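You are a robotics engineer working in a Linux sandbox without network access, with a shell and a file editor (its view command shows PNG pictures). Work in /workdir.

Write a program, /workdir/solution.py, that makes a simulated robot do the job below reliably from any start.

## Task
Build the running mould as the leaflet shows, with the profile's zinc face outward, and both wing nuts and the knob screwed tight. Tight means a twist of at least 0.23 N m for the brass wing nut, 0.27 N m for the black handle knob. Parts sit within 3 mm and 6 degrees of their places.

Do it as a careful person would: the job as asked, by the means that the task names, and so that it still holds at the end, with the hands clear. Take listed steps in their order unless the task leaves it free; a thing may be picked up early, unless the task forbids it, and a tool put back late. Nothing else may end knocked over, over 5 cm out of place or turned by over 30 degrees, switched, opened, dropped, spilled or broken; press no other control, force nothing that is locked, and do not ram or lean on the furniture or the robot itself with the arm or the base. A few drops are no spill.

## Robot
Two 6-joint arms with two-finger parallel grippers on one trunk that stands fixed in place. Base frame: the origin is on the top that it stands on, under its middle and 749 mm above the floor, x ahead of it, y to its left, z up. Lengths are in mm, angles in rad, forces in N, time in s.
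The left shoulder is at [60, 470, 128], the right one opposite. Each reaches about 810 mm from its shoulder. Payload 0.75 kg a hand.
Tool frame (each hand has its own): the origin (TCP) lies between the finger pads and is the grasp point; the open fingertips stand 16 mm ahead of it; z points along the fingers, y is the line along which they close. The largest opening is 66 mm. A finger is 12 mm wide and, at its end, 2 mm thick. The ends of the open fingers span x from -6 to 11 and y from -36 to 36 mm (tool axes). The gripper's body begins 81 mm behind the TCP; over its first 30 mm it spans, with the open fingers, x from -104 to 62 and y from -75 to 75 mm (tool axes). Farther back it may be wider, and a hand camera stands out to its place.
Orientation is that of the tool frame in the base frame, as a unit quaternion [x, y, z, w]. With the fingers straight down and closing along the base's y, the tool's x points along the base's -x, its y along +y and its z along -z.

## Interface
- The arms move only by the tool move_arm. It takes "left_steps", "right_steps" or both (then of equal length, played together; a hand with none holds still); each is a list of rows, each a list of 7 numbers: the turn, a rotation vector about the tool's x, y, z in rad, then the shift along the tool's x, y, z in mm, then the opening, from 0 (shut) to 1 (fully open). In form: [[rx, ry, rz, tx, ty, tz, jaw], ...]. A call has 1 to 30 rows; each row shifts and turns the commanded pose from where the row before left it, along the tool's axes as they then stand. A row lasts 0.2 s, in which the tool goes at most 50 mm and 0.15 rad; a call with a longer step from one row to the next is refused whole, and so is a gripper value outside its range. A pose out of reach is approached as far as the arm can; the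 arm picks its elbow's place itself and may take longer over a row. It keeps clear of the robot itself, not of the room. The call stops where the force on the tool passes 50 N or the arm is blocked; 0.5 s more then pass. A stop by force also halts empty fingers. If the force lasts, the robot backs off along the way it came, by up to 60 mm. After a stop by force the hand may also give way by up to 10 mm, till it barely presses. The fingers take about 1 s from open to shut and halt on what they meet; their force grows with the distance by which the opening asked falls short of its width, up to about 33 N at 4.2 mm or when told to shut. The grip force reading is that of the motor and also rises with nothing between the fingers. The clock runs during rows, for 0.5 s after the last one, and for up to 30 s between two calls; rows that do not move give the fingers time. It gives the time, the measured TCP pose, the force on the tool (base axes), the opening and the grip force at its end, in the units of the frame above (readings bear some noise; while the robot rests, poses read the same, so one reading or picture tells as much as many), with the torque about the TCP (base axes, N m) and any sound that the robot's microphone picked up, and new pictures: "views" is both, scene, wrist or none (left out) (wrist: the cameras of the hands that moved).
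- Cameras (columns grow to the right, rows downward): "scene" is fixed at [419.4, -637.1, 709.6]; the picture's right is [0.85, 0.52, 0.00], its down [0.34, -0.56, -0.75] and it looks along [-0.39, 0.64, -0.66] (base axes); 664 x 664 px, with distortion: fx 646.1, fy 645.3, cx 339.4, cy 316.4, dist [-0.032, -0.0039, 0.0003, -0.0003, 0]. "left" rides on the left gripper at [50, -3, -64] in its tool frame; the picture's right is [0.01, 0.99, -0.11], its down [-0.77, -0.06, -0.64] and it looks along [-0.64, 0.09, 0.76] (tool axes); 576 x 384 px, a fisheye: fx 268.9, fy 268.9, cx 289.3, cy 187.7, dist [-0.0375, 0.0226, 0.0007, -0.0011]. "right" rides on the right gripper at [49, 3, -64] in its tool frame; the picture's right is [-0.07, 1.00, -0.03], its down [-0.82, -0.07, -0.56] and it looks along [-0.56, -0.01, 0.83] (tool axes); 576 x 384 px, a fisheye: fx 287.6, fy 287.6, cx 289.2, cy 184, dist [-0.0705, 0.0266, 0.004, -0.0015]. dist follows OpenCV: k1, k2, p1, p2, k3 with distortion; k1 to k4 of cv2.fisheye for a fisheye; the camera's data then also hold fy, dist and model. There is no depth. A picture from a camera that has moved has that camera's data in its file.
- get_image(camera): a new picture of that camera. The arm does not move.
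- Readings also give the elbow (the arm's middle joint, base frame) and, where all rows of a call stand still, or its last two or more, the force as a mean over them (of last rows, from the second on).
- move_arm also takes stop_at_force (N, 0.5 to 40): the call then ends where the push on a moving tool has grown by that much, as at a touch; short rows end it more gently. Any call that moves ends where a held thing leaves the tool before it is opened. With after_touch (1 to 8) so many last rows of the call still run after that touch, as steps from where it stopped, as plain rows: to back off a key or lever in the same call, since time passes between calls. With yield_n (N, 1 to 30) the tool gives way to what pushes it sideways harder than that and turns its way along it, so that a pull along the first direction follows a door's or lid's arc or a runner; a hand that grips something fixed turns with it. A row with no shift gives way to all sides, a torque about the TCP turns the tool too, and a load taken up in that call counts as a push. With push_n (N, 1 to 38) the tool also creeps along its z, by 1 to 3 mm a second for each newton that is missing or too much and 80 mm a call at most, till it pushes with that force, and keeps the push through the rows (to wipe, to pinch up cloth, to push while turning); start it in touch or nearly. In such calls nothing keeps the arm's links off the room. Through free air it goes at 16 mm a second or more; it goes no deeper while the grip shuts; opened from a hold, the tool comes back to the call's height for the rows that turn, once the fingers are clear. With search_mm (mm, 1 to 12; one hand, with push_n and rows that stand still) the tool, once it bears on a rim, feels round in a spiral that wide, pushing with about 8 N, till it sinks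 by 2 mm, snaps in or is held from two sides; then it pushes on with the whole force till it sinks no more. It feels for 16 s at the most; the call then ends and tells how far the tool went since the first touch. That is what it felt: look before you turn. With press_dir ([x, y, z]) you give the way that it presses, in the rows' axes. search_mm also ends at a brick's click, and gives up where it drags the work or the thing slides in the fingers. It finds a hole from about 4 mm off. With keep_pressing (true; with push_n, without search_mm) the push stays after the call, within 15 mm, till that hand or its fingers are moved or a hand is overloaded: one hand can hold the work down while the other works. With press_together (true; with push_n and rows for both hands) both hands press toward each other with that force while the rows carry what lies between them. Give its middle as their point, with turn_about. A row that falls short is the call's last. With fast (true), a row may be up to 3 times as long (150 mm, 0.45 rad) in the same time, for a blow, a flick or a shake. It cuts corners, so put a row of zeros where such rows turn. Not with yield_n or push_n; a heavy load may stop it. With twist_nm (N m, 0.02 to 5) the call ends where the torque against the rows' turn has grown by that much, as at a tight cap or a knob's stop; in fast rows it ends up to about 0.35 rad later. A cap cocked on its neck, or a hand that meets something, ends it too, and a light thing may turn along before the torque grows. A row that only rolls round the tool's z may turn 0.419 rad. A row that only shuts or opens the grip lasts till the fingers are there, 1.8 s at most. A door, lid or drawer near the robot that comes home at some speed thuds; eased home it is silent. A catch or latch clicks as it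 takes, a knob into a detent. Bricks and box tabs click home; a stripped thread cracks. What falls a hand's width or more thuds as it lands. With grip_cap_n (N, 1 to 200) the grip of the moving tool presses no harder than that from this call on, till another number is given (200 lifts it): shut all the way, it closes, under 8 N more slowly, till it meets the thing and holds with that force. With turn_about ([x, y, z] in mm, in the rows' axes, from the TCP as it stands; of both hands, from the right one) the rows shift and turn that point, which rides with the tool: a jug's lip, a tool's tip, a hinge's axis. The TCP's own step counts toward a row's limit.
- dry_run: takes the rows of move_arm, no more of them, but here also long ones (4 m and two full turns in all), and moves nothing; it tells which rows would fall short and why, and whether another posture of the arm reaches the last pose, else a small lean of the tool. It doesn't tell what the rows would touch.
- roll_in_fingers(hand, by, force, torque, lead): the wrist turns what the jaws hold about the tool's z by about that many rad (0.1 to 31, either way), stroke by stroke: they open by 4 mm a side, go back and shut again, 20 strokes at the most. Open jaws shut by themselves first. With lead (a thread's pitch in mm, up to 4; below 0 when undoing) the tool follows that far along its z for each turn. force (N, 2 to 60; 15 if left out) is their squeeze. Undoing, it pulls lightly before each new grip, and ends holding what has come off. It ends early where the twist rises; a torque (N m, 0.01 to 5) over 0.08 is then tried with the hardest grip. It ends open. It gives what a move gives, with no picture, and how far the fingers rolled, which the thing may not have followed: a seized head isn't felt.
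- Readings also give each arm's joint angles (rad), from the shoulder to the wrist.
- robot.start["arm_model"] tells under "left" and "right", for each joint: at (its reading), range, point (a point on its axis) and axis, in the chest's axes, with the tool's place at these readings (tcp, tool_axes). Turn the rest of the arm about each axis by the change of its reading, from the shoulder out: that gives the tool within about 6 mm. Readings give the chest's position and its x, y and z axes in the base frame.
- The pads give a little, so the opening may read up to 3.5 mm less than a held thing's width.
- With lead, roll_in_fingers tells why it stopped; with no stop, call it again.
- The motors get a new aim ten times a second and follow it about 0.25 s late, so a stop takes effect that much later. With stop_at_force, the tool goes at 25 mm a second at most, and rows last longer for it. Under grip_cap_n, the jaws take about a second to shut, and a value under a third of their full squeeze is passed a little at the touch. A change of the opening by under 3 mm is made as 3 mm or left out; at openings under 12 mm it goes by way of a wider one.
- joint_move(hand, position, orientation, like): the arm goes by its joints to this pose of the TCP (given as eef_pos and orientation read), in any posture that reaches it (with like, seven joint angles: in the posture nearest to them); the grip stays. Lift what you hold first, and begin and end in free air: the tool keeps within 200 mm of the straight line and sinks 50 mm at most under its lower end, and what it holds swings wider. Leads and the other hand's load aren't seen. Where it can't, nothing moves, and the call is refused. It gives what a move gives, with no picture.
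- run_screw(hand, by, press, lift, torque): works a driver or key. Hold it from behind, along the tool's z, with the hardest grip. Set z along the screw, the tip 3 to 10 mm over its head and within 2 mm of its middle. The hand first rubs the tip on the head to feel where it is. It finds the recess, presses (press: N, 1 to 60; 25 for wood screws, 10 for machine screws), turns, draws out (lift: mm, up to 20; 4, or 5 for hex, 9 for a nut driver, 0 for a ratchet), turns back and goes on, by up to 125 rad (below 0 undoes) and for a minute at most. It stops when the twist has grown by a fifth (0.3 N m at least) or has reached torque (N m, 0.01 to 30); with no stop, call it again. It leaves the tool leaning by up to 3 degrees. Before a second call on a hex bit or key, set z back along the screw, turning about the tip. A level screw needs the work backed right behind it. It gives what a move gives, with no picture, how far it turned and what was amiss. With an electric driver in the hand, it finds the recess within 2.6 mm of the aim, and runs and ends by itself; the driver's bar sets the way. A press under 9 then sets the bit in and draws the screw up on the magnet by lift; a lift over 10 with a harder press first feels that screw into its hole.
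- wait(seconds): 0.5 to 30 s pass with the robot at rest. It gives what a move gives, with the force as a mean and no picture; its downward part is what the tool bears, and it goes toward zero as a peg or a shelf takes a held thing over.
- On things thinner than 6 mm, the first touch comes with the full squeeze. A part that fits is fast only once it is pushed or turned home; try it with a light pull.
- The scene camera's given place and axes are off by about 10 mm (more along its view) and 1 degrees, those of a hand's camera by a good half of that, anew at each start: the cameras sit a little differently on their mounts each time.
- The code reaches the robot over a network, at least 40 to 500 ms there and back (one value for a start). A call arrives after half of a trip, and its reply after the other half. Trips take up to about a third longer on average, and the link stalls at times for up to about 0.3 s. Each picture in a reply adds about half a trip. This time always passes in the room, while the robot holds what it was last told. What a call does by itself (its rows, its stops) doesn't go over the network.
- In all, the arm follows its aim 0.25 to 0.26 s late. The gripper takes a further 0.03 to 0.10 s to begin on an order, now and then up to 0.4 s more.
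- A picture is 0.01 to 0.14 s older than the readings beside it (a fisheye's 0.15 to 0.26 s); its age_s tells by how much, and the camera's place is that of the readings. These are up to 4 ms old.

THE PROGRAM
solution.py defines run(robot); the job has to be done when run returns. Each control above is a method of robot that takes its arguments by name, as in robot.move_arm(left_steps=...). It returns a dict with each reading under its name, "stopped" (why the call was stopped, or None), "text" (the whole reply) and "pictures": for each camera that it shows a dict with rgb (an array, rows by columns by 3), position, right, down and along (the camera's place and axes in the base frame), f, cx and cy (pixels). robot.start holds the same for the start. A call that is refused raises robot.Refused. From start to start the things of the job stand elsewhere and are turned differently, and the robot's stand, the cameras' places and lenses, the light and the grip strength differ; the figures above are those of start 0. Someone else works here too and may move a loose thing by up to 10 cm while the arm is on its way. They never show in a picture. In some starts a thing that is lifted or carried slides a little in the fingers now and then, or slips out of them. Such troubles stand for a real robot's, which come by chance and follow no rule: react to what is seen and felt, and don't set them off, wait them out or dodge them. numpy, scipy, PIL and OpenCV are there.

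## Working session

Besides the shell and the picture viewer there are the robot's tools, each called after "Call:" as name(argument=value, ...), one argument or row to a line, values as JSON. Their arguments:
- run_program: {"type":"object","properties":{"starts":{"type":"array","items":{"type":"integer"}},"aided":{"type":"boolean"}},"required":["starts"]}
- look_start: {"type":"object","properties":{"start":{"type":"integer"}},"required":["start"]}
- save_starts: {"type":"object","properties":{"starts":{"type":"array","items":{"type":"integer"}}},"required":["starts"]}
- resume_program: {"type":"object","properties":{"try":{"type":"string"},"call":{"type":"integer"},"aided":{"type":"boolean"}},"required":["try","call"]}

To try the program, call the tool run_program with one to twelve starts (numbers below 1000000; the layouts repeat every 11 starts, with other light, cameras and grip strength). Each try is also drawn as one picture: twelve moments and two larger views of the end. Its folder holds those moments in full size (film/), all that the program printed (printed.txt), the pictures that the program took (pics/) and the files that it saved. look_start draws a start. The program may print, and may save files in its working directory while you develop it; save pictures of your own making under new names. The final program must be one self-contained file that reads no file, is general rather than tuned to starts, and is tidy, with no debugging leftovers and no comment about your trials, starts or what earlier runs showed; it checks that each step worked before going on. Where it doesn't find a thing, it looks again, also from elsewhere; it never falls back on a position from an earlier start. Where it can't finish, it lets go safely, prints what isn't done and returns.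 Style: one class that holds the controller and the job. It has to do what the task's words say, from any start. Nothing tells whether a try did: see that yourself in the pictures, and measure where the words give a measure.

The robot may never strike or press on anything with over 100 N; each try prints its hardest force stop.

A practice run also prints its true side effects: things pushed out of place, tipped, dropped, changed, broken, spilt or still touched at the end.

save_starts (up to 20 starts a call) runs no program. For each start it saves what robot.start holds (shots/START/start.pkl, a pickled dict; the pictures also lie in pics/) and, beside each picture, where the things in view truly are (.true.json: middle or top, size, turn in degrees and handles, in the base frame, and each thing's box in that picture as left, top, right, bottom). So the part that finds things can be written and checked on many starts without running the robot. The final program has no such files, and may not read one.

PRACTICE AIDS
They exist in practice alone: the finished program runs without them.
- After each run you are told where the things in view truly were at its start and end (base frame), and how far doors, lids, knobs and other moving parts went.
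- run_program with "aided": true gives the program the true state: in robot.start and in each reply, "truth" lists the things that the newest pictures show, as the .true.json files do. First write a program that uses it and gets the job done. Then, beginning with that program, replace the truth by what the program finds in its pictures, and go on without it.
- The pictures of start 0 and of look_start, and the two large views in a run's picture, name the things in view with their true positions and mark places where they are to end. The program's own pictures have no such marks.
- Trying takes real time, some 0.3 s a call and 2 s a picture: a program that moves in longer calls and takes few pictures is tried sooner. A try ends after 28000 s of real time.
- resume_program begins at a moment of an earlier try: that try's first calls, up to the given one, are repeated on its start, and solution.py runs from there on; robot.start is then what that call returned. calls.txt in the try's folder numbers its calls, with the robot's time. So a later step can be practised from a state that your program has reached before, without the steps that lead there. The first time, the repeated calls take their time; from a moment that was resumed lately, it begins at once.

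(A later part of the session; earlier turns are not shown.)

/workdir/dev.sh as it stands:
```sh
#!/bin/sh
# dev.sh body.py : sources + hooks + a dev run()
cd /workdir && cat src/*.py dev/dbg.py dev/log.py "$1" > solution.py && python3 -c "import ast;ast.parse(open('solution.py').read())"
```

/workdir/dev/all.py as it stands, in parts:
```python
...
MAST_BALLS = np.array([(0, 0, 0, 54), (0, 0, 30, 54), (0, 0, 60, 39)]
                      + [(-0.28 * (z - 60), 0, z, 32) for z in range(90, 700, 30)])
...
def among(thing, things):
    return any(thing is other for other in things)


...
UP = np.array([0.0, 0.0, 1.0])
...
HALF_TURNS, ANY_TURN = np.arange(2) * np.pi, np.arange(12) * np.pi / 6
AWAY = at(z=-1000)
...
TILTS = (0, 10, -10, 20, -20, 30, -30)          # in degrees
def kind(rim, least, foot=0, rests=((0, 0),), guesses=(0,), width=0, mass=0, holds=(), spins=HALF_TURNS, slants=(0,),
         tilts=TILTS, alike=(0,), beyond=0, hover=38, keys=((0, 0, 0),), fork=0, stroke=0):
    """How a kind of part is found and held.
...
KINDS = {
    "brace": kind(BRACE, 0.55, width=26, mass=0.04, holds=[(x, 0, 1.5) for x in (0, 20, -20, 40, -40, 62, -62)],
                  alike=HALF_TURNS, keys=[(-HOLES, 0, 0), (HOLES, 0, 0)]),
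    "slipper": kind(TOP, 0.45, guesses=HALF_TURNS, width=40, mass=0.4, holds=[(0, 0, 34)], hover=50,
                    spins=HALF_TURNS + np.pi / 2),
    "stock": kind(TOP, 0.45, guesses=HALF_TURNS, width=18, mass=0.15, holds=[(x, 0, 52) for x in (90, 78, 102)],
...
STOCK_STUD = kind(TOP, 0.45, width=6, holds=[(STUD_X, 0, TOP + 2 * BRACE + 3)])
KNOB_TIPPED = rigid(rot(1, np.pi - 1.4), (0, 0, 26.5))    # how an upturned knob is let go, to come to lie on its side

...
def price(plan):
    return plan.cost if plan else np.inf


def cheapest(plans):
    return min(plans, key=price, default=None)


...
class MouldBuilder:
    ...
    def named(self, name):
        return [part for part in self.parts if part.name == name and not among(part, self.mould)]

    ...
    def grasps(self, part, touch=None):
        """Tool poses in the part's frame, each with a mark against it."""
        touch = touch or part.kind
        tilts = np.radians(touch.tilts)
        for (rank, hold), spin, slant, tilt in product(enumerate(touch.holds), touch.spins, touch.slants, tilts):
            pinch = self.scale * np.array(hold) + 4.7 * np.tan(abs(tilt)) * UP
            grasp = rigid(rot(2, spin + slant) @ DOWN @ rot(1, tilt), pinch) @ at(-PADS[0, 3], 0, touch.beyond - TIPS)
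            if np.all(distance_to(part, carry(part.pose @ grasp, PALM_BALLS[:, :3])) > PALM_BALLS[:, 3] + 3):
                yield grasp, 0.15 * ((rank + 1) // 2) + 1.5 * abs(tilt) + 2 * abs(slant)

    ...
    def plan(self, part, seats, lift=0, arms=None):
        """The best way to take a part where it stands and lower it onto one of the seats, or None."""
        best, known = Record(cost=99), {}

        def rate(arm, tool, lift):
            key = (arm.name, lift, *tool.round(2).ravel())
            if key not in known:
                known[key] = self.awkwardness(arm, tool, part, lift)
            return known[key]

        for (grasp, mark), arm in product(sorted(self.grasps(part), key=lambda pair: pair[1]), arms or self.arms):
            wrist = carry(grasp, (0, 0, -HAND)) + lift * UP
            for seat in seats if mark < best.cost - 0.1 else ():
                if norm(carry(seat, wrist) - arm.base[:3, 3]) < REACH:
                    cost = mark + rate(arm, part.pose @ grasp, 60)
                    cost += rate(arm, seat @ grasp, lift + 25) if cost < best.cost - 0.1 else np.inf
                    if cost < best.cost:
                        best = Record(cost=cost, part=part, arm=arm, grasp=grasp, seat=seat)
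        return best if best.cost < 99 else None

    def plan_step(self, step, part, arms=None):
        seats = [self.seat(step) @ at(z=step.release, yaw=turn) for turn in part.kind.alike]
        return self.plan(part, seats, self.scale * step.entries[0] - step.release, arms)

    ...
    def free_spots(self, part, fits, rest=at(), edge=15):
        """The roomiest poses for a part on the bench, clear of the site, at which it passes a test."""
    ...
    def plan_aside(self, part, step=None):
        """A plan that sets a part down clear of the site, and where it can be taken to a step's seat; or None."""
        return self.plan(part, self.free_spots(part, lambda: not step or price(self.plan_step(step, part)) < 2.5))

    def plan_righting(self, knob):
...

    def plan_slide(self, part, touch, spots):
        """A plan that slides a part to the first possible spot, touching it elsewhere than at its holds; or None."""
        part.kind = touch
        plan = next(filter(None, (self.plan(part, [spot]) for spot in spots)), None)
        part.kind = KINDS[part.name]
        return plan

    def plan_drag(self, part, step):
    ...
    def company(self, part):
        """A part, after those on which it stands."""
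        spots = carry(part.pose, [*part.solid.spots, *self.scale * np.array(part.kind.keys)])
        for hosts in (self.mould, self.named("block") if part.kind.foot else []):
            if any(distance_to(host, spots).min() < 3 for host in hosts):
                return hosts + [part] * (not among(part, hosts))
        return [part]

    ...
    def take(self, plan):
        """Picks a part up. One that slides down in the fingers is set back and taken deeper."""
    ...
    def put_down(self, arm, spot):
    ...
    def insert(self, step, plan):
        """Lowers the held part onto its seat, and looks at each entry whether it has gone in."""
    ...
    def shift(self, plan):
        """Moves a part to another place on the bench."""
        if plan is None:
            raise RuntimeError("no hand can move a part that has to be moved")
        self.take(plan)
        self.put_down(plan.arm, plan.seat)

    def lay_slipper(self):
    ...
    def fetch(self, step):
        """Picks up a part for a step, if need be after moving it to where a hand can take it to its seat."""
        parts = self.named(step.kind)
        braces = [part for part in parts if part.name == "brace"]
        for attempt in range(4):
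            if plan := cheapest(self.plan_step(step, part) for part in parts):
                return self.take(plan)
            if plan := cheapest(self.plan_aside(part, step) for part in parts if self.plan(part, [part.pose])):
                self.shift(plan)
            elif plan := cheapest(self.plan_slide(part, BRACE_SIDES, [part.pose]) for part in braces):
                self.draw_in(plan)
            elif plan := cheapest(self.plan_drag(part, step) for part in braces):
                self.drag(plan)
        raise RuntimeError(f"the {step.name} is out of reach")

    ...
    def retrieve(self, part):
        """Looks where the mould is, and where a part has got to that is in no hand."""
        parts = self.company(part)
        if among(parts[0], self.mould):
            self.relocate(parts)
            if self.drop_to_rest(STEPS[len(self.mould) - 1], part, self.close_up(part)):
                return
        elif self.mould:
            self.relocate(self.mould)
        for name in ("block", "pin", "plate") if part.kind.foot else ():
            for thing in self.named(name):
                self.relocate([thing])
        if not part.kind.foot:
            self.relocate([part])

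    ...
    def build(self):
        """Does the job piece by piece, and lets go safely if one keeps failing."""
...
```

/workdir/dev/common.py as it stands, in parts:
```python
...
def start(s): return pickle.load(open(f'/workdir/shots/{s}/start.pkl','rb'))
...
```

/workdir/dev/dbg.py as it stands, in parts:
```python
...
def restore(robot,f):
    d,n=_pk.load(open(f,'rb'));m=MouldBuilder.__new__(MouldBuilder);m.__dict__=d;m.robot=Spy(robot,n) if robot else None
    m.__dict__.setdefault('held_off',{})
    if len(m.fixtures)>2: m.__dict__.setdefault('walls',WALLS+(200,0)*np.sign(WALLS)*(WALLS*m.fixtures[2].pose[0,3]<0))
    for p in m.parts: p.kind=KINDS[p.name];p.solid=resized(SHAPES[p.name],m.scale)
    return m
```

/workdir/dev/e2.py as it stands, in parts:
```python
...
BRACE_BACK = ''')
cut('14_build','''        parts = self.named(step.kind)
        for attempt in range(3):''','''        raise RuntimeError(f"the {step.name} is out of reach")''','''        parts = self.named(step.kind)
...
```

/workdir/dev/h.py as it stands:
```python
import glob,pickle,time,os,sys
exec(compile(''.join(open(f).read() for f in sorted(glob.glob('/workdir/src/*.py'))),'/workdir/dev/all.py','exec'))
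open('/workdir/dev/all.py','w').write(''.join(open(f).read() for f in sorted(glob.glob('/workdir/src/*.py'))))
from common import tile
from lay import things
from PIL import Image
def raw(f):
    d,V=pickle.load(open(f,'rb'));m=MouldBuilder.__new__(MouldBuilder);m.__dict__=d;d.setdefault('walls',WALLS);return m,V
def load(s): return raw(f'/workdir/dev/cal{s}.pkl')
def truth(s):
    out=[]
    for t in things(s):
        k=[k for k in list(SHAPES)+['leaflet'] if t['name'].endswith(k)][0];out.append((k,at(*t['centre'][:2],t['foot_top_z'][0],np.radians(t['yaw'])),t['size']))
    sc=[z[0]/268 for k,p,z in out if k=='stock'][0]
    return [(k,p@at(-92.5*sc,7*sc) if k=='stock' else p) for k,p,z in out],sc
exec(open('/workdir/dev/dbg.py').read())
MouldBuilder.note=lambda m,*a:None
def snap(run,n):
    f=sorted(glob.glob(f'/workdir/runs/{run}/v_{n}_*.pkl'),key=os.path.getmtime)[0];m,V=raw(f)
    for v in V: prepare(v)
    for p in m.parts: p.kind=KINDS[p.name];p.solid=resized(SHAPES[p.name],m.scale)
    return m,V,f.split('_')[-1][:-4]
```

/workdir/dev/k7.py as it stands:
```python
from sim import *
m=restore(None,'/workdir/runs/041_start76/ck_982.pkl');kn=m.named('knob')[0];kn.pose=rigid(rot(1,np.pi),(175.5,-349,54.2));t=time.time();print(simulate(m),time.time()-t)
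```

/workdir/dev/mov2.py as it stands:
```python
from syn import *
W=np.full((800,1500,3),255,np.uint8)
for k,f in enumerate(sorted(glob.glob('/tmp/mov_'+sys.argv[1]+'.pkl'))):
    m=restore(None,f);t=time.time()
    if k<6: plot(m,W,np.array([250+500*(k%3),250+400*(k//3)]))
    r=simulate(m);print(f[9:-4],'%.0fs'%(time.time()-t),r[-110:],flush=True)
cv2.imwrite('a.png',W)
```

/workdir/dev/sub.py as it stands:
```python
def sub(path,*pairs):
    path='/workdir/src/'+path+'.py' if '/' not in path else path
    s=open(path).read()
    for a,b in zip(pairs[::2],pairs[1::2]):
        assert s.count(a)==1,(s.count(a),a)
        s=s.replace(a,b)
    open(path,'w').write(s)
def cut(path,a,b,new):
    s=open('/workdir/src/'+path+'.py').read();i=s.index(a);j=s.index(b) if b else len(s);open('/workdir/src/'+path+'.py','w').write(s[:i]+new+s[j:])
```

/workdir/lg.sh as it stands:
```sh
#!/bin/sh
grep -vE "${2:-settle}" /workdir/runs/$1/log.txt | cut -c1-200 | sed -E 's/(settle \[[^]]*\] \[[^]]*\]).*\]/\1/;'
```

View /workdir/dev/a.png

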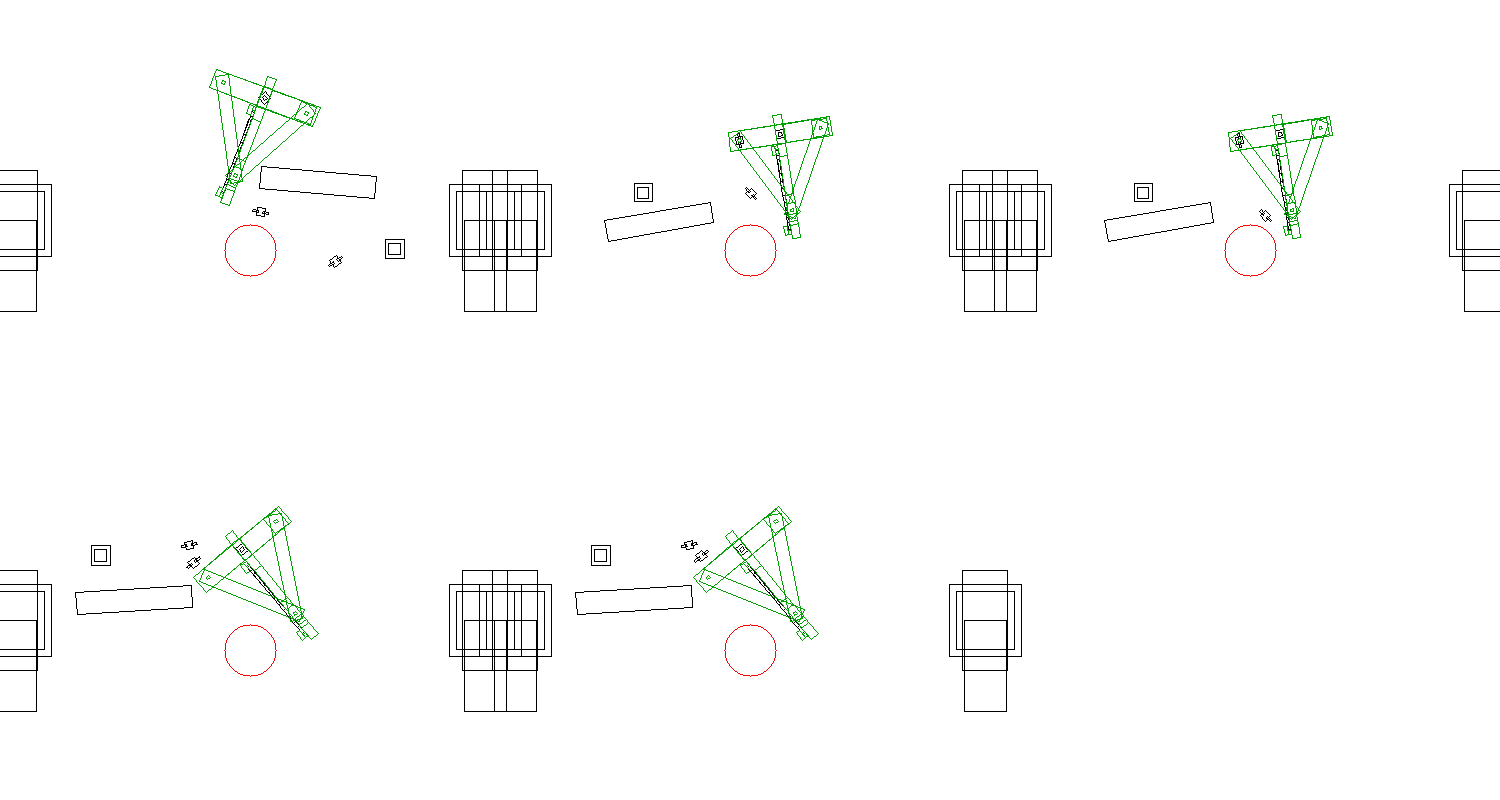

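```bash
cd /workdir && python3 - <<'E'
import sys;sys.path.insert(0,'dev')
from sub import *
sub('12_plan',"4.7 * np.tan(abs(tilt)) * UP","5.5 * abs(np.sin(tilt)) * round(np.cos(tilt)) * UP")
E
cd dev; cp ../runs/041_start68/ck_1008.pkl /tmp/mov_68_9_9.pkl; cat > n2.py <<'E'
from syn import *
import h
T4=TILTS+(40,-40,50,-50)
F={'body':dict(),'body50':dict(tilts=T4),'body.25':dict(slants=(0,.25,-.25,.5,-.5),tilts=T4),'body.7':dict(slants=(0,.35,-.35,.7,-.7),tilts=T4),'wing':dict(width=31.6,holds=[(0,0,7)],spins=HALF_TURNS+np.pi/2,slants=(0,.2,-.2)),
 'wing50':dict(width=31.6,holds=[(0,0,7)],spins=HALF_TURNS+np.pi/2,slants=(0,.2,-.2),tilts=T4),'any':dict(width=28,holds=[(0,0,2)],spins=np.arange(24)*np.pi/12,slants=(0,),tilts=T4),
 'one':dict(width=4,holds=[(14,0,9),(-14,0,9)],slants=(0,.4,-.4,.8,-.8),tilts=T4)}
M=MAST_BALLS.copy()
for f in sorted(glob.glob('/tmp/mov_*_[89]_*.pkl')):
    m=restore(None,f);p=m.parts[int(f.split('_')[2])] if '9_9' not in f else m.named('nut')[0]
    for q in m.named('nut'):
        if q is not p: q.pose=AWAY
    for mg in(0,7):
        h.MAST_BALLS=M-(0,0,0,mg);o=[]
        for k,d in F.items():
            p.kind=Record(**{**vars(KINDS['nut']),**d});o.append('%s %.1f'%(k,price(m.plan(p,[p.pose]))))
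        print(f[9:-4],mg,*o)
E
python3 n2.py
```

```text
68_8_1 0 body inf body50 inf body.25 inf body.7 inf wing inf wing50 inf any inf one 2.1
68_8_1 7 body 2.3 body50 2.3 body.25 2.3 body.7 2.8 wing inf wing50 inf any inf one 1.3
68_9_9 0 body inf body50 inf body.25 2.5 body.7 4.0 wing inf wing50 inf any 3.0 one 0.7
68_9_9 7 body 0.7 body50 0.7 body.25 0.7 body.7 0.7 wing inf wing50 inf any 0.6 one 0.7
71_9_0 0 body inf body50 inf body.25 inf body.7 2.3 wing 0.8 wing50 0.8 any 1.8 one 2.1
71_9_0 7 body inf body50 inf body.25 inf body.7 2.3 wing 0.3 wing50 0.3 any 0.3 one 2.1
71_9_1 0 body inf body50 inf body.25 inf body.7 inf wing inf wing50 inf any inf one inf
71_9_1 7 body inf body50 inf body.25 inf body.7 inf wing inf wing50 inf any inf one 4.0
73_8_3 0 body inf body50 inf body.25 inf body.7 2.6 wing 0.3 wing50 0.3 any 0.3 one 1.2
73_8_3 7 body inf body50 inf body.25 inf body.7 2.6 wing 0.3 wing50 0.3 any 0.3 one 1.2
73_8_4 0 body inf body50 inf body.25 inf body.7 2.8 wing 0.5 wing50 0.5 any 0.5 one 2.4
73_8_4 7 body inf body50 inf body.25 inf body.7 2.8 wing 0.5 wing50 0.5 any 0.5 one 2.4
```

```bash
cd /workdir && python3 - <<'E'
import sys;sys.path.insert(0,'dev')
from sub import *
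sub('05_job',"KNOB_TIPPED =","""NUT_WINGS = kind(19, 0.3, width=4, holds=[(14, 0, 10), (-14, 0, 10)], slants=(0, 0.35, -0.35, 0.7, -0.7))
KNOB_TIPPED =""")
sub('12_plan',"best = Record(cost=cost, part=part, arm=arm, grasp=grasp, seat=seat)","best = Record(cost=cost, part=part, touch=part.kind, arm=arm, grasp=grasp, seat=seat)",
"""        return self.plan(part, self.free_spots(part, lambda: not step or price(self.plan_step(step, part)) < 2.5))
""","""        spots = self.free_spots(part, lambda: not step or price(self.plan_step(step, part)) < 2.5)
        return self.plan(part, spots) or self.plan_touch(part, NUT_WINGS, spots * (part.name == "nut"))
""","""A plan that slides a part to the first possible spot, touching it elsewhere than at its holds; or None.""","""A plan that moves a part to the first possible spot, touching it elsewhere than at its holds; or None.""")
sub('14_build',"""        self.take(plan)
        self.put_down(plan.arm, plan.seat)
""","""        plan.part.kind = plan.touch
        self.take(plan)
        self.put_down(plan.arm, plan.seat)
        plan.part.kind = KINDS[plan.part.name]
""","""            if plan := cheapest(self.plan_aside(part, step) for part in parts if self.plan(part, [part.pose])):
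""","""            liftable = [part for part in parts if part.name == "nut" or self.plan(part, [part.pose])]
            if plan := cheapest(self.plan_aside(part, step) for part in liftable):
""","""        parts = self.company(part)
        if among(parts[0], self.mould):""","""        part.kind = KINDS[part.name]
        parts = self.company(part)
        if among(parts[0], self.mould):""")
E
sed -i 's/plan_slide/plan_touch/g' src/*.py; cd dev; export OMP_NUM_THREADS=1; python3 mov2.py '*_[89]_*'; python3 k7.py; cd ..; cat > dev/r5.py <<'E'
def run(robot):
    m=restore(robot,'/workdir/runs/RUN/ck_CALL.pkl');m.errand=None
    try: m.build()
    except Exception:
        import traceback;t=traceback.format_exc();print(t.splitlines()[-1]);open('err.txt','a').write(t)
E
cat > res.sh <<'E'
#!/bin/sh
# res.sh RUN CALL [template]: dev build that resumes build() from a checkpoint
cd /workdir && sed "s/RUN/$1/;s/CALL/$2/" ${3:-dev/r5.py} > /tmp/r.py && ./dev.sh /tmp/r.py
E
chmod +x res.sh; ./res.sh 041_start76 976; grep checkpoint runs/041_start76/log.txt | sed -n 16,22p
```

```text
68_8_1 1s nut:r0.6/20 (l0.4) *nut:r1.8/20 nut:r0.1/0 (r0.3) kno:r0.0/0 (l0.4)
68_9_9 1s *nut:r0.7/20 nut:r0.1/0 (r0.3) kno:r0.0/0 (l0.4)
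71_9_0 1s *nut:r4.5/20 nut:r0.1/0 (r0.5) kno:l0.3/10 (r0.7)
71_9_1 6s FAIL the high wing nut is out of reach
73_8_3 1s nut:l0.3/10 (l0.3) *nut:l2.0/20 nut:l0.3/10 (r0.3) kno:l0.5/10 (r0.6)
73_8_4 1s nut:l0.3/10 (l0.3) *nut:l3.0/30 nut:l0.3/10 (r0.3) kno:l0.5/10 (r0.6)
*kno:r3.7/140 *kno:r0.9/30 kno:r0.0/0 (r0.5) 4.64462685585022
  859 == checkpoint inserted high wing nut t 1216.90 cpu 102
  866 == checkpoint before screw t 1226.70 cpu 103
  976 == checkpoint high wing nut t 1487.20 cpu 107
  982 == checkpoint mishap t 1500.30 cpu 107
  1110 == checkpoint mishap t 1699.90 cpu 114
  1241 == checkpoint mishap t 1917.10 cpu 121
  1371 == checkpoint mishap t 2124.70 cpu 128
```

```bash
cd /workdir && cat > dev/r6.py <<'E'
def run(robot):
    opts={1487.2:'041_start76/ck_976',1430.1:'041_start68/ck_1008',2038.4:'041_start75/ck_1162'}
    m=restore(robot,'/workdir/runs/%s.pkl'%opts[min(opts,key=lambda t:abs(t-robot.start['t']))]);m.errand=None
    try: m.build()
    except Exception:
        import traceback;t=traceback.format_exc();print(t.splitlines()[-1]);open('err.txt','a').write(t)
E
./dev.sh dev/r6.py
```

```text
(no output)
```

Call:
resume_program(
  try="041_start76",
  call=976,
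  aided=true,
)

```text
start 76: the program ran to its end; ended at 2092 s after 445 calls; force stops 0; side effects: none; picture: runs/043_start76/film.png
truly, at the start (base frame, mm): slotted beech slipper middle [190.0, 134.0, 59.0], turned -88.0 degrees; notched pine stock middle [210.0, -280.0, 60.0], turned -71.0 degrees; zinc profile plate middle [299.0, -130.0, 56.0], turned 96.0 degrees; red-headed locking pin middle [287.0, -21.0, 41.0], turned -84.0 degrees; dark wooden brace middle [75.0, 245.0, 6.0], turned 11.0 degrees; dark wooden brace middle [234.0, 351.0, 6.0], turned 15.0 degrees; brass wing nut middle [106.0, -183.0, 9.0], turned -116.0 degrees; brass wing nut middle [67.0, -98.0, 9.0], turned -103.0 degrees; black handle knob middle [113.0, -295.0, 27.0], turned -41.0 degrees; leaflet middle [445.0, 41.0, 129.0], turned -78.0 degrees; slotted wooden block middle [298.0, -115.0, 12.0], turned -84.0 degrees
truly, at the end (base frame, mm): slotted beech slipper middle [202.0, 45.0, 59.0], turned -80.0 degrees; notched pine stock middle [210.0, -46.0, 60.0], turned -81.0 degrees; zinc profile plate middle [210.0, -75.0, 57.0], turned -81.0 degrees; red-headed locking pin middle [202.0, 45.0, 64.0], turned -164.0 degrees; dark wooden brace middle [258.0, -28.0, 102.0], turned 71.0 degrees; dark wooden brace middle [173.0, -44.0, 90.0], turned 128.0 degrees; brass wing nut middle [115.0, 30.0, 106.0], turned -143.0 degrees; brass wing nut middle [288.0, 60.0, 118.0], turned -122.0 degrees; black handle knob middle [229.0, -117.0, 136.0], turned -30.0 degrees
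Mishap: the knob isn't where it should be.
The running mould is built and screwed tight.
```

```bash
cd /workdir && ./lg.sh 043_start76 'settle|follow knob 4|follow slip' | awk '!(/lower/ && ($5+0>6))' | cut -c1-150 | head -130
```

```text
  982 TRUE slipper [202.0, 46.0, 59.0] yaw -79.00 tilt 0
  982 TRUE stock [211.0, -46.0, 60.0] yaw -80.00 tilt 0
  982 TRUE plate [211.0, -75.0, 56.0] yaw -80.00 tilt 0
  982 TRUE pin [201.0, 46.0, 63.0] yaw -164.00 tilt 0
  982 TRUE brace [259.0, -27.0, 102.0] yaw 72.00 tilt 0
  982 TRUE brace [174.0, -43.0, 90.0] yaw 128.00 tilt 0
  982 TRUE nut [115.0, 30.0, 106.0] yaw -143.00 tilt 0
  982 TRUE nut [288.0, 62.0, 118.0] yaw -122.00 tilt 0
  982 TRUE knob [178.0, -349.0, 27.0] yaw 140.00 tilt 180
  982 TRUE block [296.0, -115.0, 12.0] yaw -84.00 tilt 0
  982 follow knob 1 0.02 [2.4 2.4 0.2 -0.0 -0.0 0.0]
  982 follow knob 1 0.08 [6.6 14.5 0.1 -0.0 0.0 0.0]
  982 follow knob 1 0.09 [12.7 -7.8 0.1 0.0 0.0 0.0]
  982 follow knob 1 0.11 [8.8 23.5 0.1 -0.0 -0.0 0.2]
  982 follow knob 1 0.23 [-5.6 -34.7 0.0 0.0 -0.0 -0.3]
  982 MISHAP the knob isn't where it should be
  982 == checkpoint mishap t 1499.60 cpu 2
  993 TRUE leaflet [445.0, 41.0, 129.0] yaw -78.00 tilt 0
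  1005 relocated slipper [199.9 46.9 -1.0 -79.4]
  1023 find knob True [175.1 -348.1 54.2 -180.0]
  1023 relocated knob [175.1 -348.1 54.2 -180.0]
  1050 follow knob 1 1.14 [-0.1 0.0 0.9 -0.1 -0.1 0.0]
  1054 follow knob 1 1.23 [-0.1 0.2 1.1 -0.1 -0.1 0.0]
  1070 lower [178.5 -349.4 1.4] [0.5 0.0 3.3]
  1071 lower [178.5 -349.4 -0.3] [0.9 -0.1 3.8]
  1072 grip 35.90 37.98 33.00
  1075 TRUE knob [178.0, -349.0, 72.0] yaw 140.00 tilt 179
  1075 follow knob 1 1.39 [0.7 0.8 0.1 -1.1 1.2 -1.3]
  1075 follow knob 1 1.37 [3.9 0.6 -3.6 -1.0 1.1 -1.2]
  1075 follow knob 1 0.32 [4.5 -0.2 -4.4 -0.6 1.4 -0.5]
  1075 follow knob 1 1.42 [-0.1 0.4 -0.1 -0.3 -0.1 -0.5]
  1075 sunk -1.16
  1075 take knob None right tilt 140.00 3.67
  1080 TRUE knob [-22.0, -186.0, 58.0] yaw -119.00 tilt 98
  1080 follow knob 1 0.23 [-0.4 -0.4 -3.7 -1.4 0.9 -0.9]
  1080 follow knob 1 0.20 [0.4 0.0 2.0 0.3 -1.8 0.3]
  1080 follow knob 1 0.10 [-1.3 0.2 -2.9 0.1 -1.1 0.2]
  1080 follow knob 1 1.43 [0.6 -0.5 2.7 -2.0 -1.8 -1.4]
  1084 lower [-37.6 -179.8 3.3] [1.3 -0.8 6.1]
  1085 lower [-37.8 -179.4 3.3] [2.0 -4.3 10.7]
  1091 TRUE knob [-17.0, -195.0, 16.0] yaw -141.00 tilt 79
  1091 follow knob 1 1.19 [-7.8 0.3 -0.9 -0.0 -0.0 1.0]
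  1153 follow knob 1 1.31 [-4.1 0.1 -0.6 0.0 0.0 -0.2]
  1157 follow knob 1 1.42 [-0.4 -0.2 -0.3 -0.0 -0.0 0.3]
  1168 lower [-30.3 -184.5 2.3] [-0.7 1.3 2.6]
  1169 lower [-30.0 -184.9 0.4] [0.9 2.4 2.6]
  1170 grip 35.10 37.98 32.80
  1173 TRUE knob [-17.0, -196.0, 61.0] yaw -141.00 tilt 80
  1173 follow knob 1 1.42 [0.1 0.4 -1.6 0.1 0.1 -0.0]
  1173 follow knob 1 1.42 [-3.8 0.4 -4.7 0.1 0.1 -0.0]
  1173 follow knob 1 0.02 [-3.6 -0.1 -2.3 0.0 -0.0 0.0]
  1173 follow knob 1 1.44 [0.1 0.0 -0.1 0.1 0.1 0.0]
  1173 sunk -1.05
  1173 take knob None right tilt 30.00 1.03
  1178 TRUE knob [201.0, -234.0, 69.0] yaw 45.00 tilt 2
  1178 follow knob 1 1.35 [1.5 -0.2 -3.1 -0.1 -0.3 -0.0]
  1178 follow knob 1 1.34 [3.9 -0.4 -7.1 -0.2 -0.5 -0.0]
  1178 follow knob 1 1.22 [5.9 -0.3 -10.9 -0.1 -0.7 -0.0]
  1178 follow knob 1 1.36 [0.1 -0.0 -0.1 -0.1 -0.1 -0.0]
  1182 lower [195.1 -235.2 4.3] [0.5 -0.4 3.6]
  1183 lower [195.4 -235.3 -0.0] [0.4 0.0 3.0]
  1188 TRUE knob [204.0, -236.0, 27.0] yaw 45.00 tilt 0
  1188 follow knob 1 1.38 [2.6 -0.1 -3.6 0.0 0.0 0.0]
  1192 follow knob 1 1.39 [0.8 1.3 -1.7 -0.0 0.0 -0.0]
  1198 follow knob 1 1.41 [0.1 -0.2 -1.9 -0.0 0.0 -0.0]
  1207 lower [204.7 -233.2 3.5] [1.7 -0.4 3.2]
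  1208 lower [204.9 -233.4 0.3] [0.2 -0.1 3.2]
  1209 grip 34.70 37.98 33.40
  1212 TRUE knob [204.0, -235.0, 73.0] yaw 45.00 tilt 0
  1212 follow knob 1 1.17 [0.4 0.4 -1.7 -0.1 0.2 0.1]
  1212 follow knob 1 1.11 [0.1 -0.2 -4.5 -0.9 -0.5 0.0]
  1212 follow knob 1 0.94 [-1.4 0.5 -4.6 -0.4 -0.5 -0.0]
  1212 follow knob 1 1.18 [-0.0 0.1 0.0 0.1 0.1 0.1]
  1212 sunk -1.92
  1212 take knob None right tilt 0.00 0.00
  1218 watcher True [-5.0 185.6 -34.2]
  1220 TRUE knob [229.0, -116.0, 160.0] yaw -35.00 tilt 1
  1222 follow knob 2 1.11 [1.0 -0.4 0.1 -0.3 -0.5 -0.0]
  1222 off [-1.1 -0.9 23.6] [-6.7 -13.9 6.1]
  1226 TRUE knob [230.0, -117.0, 154.0] yaw -35.00 tilt 0
  1228 follow knob 2 1.07 [0.0 0.3 -0.3 -0.3 -0.2 0.0]
  1228 off [-0.3 0.0 18.0] [2.1 -6.3 2.9]
  1230 lower [230.5 -119.2 4.5] [-0.1 0.2 2.3]
  1231 lower [230.5 -119.6 1.9] [0.3 2.3 9.7]
  1232 lower [230.4 -119.6 1.8] [1.1 2.8 12.7]
  1235 TRUE knob [230.0, -117.0, 142.0] yaw -35.00 tilt 0
  1237 follow knob 2 1.02 [0.1 -0.1 0.1 -0.1 -0.5 -0.0]
  1237 off [-0.1 0.2 5.7] [-3.1 -12.6 6.8]
  1237 == checkpoint inserted knob t 1745.90 cpu 19
  1244 follow knob 2 0.55 [0.6 0.5 2.8 -0.3 0.3 0.0]
  1244 follow knob 2 0.84 [0.3 0.4 -0.7 -0.2 0.1 0.0]
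  1244 follow knob 2 0.79 [0.1 -0.0 -0.3 -0.1 0.1 0.0]
  1244 rest True 2 [-0.1 0.5 5.7]
  1244 == checkpoint before screw t 1754.70 cpu 20
  1244 screwing right 0.46 [20.3 -77.8 101.1] 20.00
  1261 lower [127.6 13.2 4.4] [0.4 -0.7 3.7]
  1262 lower [127.5 13.3 0.6] [0.1 -1.5 3.1]
  1263 grip 25.00 25.98 32.70
  1283 lower [227.2 -115.6 1.9] [-0.3 -0.2 3.3]
  1284 lower [227.3 -115.8 0.7] [0.9 -0.4 3.1]
  1285 lower [227.3 -115.4 -1.2] [-0.5 -0.6 2.6]
  1290 stroke [1.7 -0.8 -1.5] 33.50 0.17 [2.3 0.8 -0.3] [127.4 13.2 100.6] 1817.90
  1294 stroke [0.5 0.2 -1.6] 33.50 0.19 [0.1 -0.8 -0.1] [127.4 13.1 100.6] 1828.90
  1298 stroke [0.3 0.7 -1.9] 33.50 0.15 [2.8 4.7 -0.8] [127.4 13.1 100.7] 1839.80
  1302 stroke [0.6 0.0 -1.7] 33.50 0.17 [2.0 -0.2 0.5] [127.4 13.1 100.7] 1851.10
  1306 stroke [0.4 -0.1 -1.8] 33.90 0.15 [3.3 4.8 0.0] [127.4 13.0 100.7] 1863.10
  1310 stroke [-0.1 0.1 -1.1] 34.70 0.14 [2.9 1.7 0.7] [127.3 13.0 100.6] 1873.30
  1314 stroke [-0.7 0.1 -0.9] 34.70 0.13 [1.6 1.3 -0.2] [127.3 12.9 100.6] 1884.50
  1318 stroke [-0.2 -0.7 -0.6] 34.70 0.16 [0.3 -1.9 -1.3] [127.2 12.9 100.6] 1895.80
  1322 stroke [-0.6 0.1 -0.7] 34.70 0.14 [3.5 5.9 0.1] [127.2 12.9 100.6] 1908.20
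  1326 stroke [0.5 -0.7 -0.6] 34.70 0.12 [3.9 4.1 -0.2] [127.1 12.9 100.6] 1920.30
  1330 stroke [0.3 -0.5 -0.2] 35.10 0.18 [2.9 3.1 0.1] [127.1 12.9 100.6] 1932.50
  1334 stroke [-0.6 -0.8 -0.1] 35.10 0.16 [-2.3 -6.2 -2.6] [127.1 12.8 100.6] 1944.60
  1338 stroke [0.2 -0.8 0.6] 35.50 0.19 [1.4 -0.3 -1.5] [127.1 12.9 100.6] 1957.30
  1342 stroke [-0.5 0.0 0.5] 35.50 0.16 [0.6 0.1 -0.5] [127.1 12.9 100.6] 1969.40
   ! 1346 move_arm stopped in row 20 (right hand): the torque grew by the amount asked; the commanded pose is now the measured one
  1363 tight 35.10 0.16 [0.0 -1.9 2.5 2.8 2.8 2.7 2.9 3.2 3.1 2.8 3.2 3.4 3.0 4.0 3.5 3.5 3.2] [127.0 13.0 100.4]
   ! 1367 move_arm stopped in row 3 (right hand): the torque grew by the amount asked; the commanded pose is now the measured one
  1387 tight 35.10 0.16 [0.0 -2.1 2.7 3.3 3.3 4.4 3.9 3.8 4.0 3.9 4.5 3.9 4.6 4.3 4.6 4.4 4.2 4.2 5.0 4.8] [127.0 13.0 100.4]
  1396 TRUE knob [229.0, -117.0, 136.0] yaw -30.00 tilt 0
  1398 follow knob 2 1.20 [-0.9 -0.7 -1.5 0.1 -0.1 0.0]
  1398 follow knob 2 0.38 [1.2 -0.5 -1.6 -0.0 0.1 -0.0]
  1398 follow knob 2 1.27 [-0.4 0.1 -0.9 -0.0 -0.0 -0.0]
  1398 rest True 2 [-1.6 0.2 -3.1]
  1418 rest True 4 [-0.1 -0.1 -0.4]
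  1418 == checkpoint knob t 2081.90 cpu 26
```

Call:
resume_program(
  try="041_start68",
  call=1008,
  aided=true,
)

```text
start 68: the program ran to its end; ended at 3062 s after 803 calls; force stops 0; side effects: none; picture: runs/044_start68/film.png
truly, at the start (base frame, mm): slotted beech slipper middle [142.0, 179.0, 58.0], turned -88.0 degrees; notched pine stock middle [241.0, -266.0, 58.0], turned -127.0 degrees; zinc profile plate middle [138.0, -150.0, 55.0], turned 86.0 degrees; red-headed locking pin middle [146.0, -40.0, 39.0], turned -16.0 degrees; dark wooden brace middle [167.0, 275.0, 3.0], turned -5.0 degrees; dark wooden brace middle [198.0, 329.0, 3.0], turned -11.0 degrees; brass wing nut middle [53.0, -82.0, 7.0], turned -100.0 degrees; brass wing nut middle [-19.0, -173.0, 7.0], turned -55.0 degrees; black handle knob middle [9.0, -292.0, 25.0], turned -83.0 degrees; leaflet middle [482.0, -18.0, 125.0], turned -98.0 degrees; slotted wooden block middle [139.0, -135.0, 10.0], turned -94.0 degrees
truly, at the end (base frame, mm): slotted beech slipper middle [305.0, -27.0, 58.0], turned 160.0 degrees; notched pine stock middle [222.0, 13.0, 58.0], turned 158.0 degrees; zinc profile plate middle [198.0, 28.0, 55.0], turned 158.0 degrees; red-headed locking pin middle [305.0, -27.0, 62.0], turned -159.0 degrees; dark wooden brace middle [245.0, 33.0, 89.0], turned -166.0 degrees; dark wooden brace middle [223.0, -31.0, 101.0], turned -57.0 degrees; brass wing nut middle [53.0, -82.0, 7.0], turned -100.0 degrees; brass wing nut middle [-21.0, -224.0, 7.0], turned -59.0 degrees; black handle knob middle [9.0, -292.0, 25.0], turned -83.0 degrees
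Mishap: the nut isn't where it should be.
Mishap: the slipper is nowhere to be seen.
Mishap: the slipper is nowhere to be seen.
Mishap: the slipper is nowhere to be seen.
Mishap: the slipper is nowhere to be seen.
Mishap: the slipper is nowhere to be seen.
Mishap: the slipper is nowhere to be seen.
Mishap: the slipper is nowhere to be seen.
Not done: high wing nut, knob.
```

Call:
resume_program(
  try="041_start75",
  call=1162,
  aided=true,
)

```text
start 75: the program ran to its end; ended at 2483 s after 223 calls; force stops 0; side effects: none; picture: runs/045_start75/film.png
truly, at the start (base frame, mm): slotted beech slipper middle [38.0, -144.0, 58.0], turned 103.0 degrees; notched pine stock middle [-65.0, 192.0, 59.0], turned 94.0 degrees; zinc profile plate middle [52.0, 234.0, 55.0], turned -110.0 degrees; red-headed locking pin middle [15.0, 132.0, 40.0], turned -169.0 degrees; dark wooden brace middle [94.0, -247.0, 5.0], turned -168.0 degrees; dark wooden brace middle [104.0, -304.0, 5.0], turned -177.0 degrees; brass wing nut middle [185.0, 125.0, 8.0], turned 75.0 degrees; brass wing nut middle [207.0, 219.0, 8.0], turned 127.0 degrees; black handle knob middle [161.0, 377.0, 26.0], turned 91.0 degrees
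truly, at the end (base frame, mm): slotted beech slipper middle [166.0, 11.0, 58.0], turned -131.0 degrees; notched pine stock middle [101.0, -53.0, 59.0], turned -132.0 degrees; zinc profile plate middle [78.0, -71.0, 55.0], turned -132.0 degrees; red-headed locking pin middle [166.0, 11.0, 62.0], turned 60.0 degrees; dark wooden brace middle [145.0, -79.0, 101.0], turned 21.0 degrees; dark wooden brace middle [78.0, -22.0, 89.0], turned -103.0 degrees; brass wing nut middle [231.0, -47.0, 116.0], turned 175.0 degrees; brass wing nut middle [100.0, 68.0, 104.0], turned -103.0 degrees; black handle knob middle [58.0, -112.0, 134.0], turned 156.0 degrees
The running mould is built and screwed tight.
```

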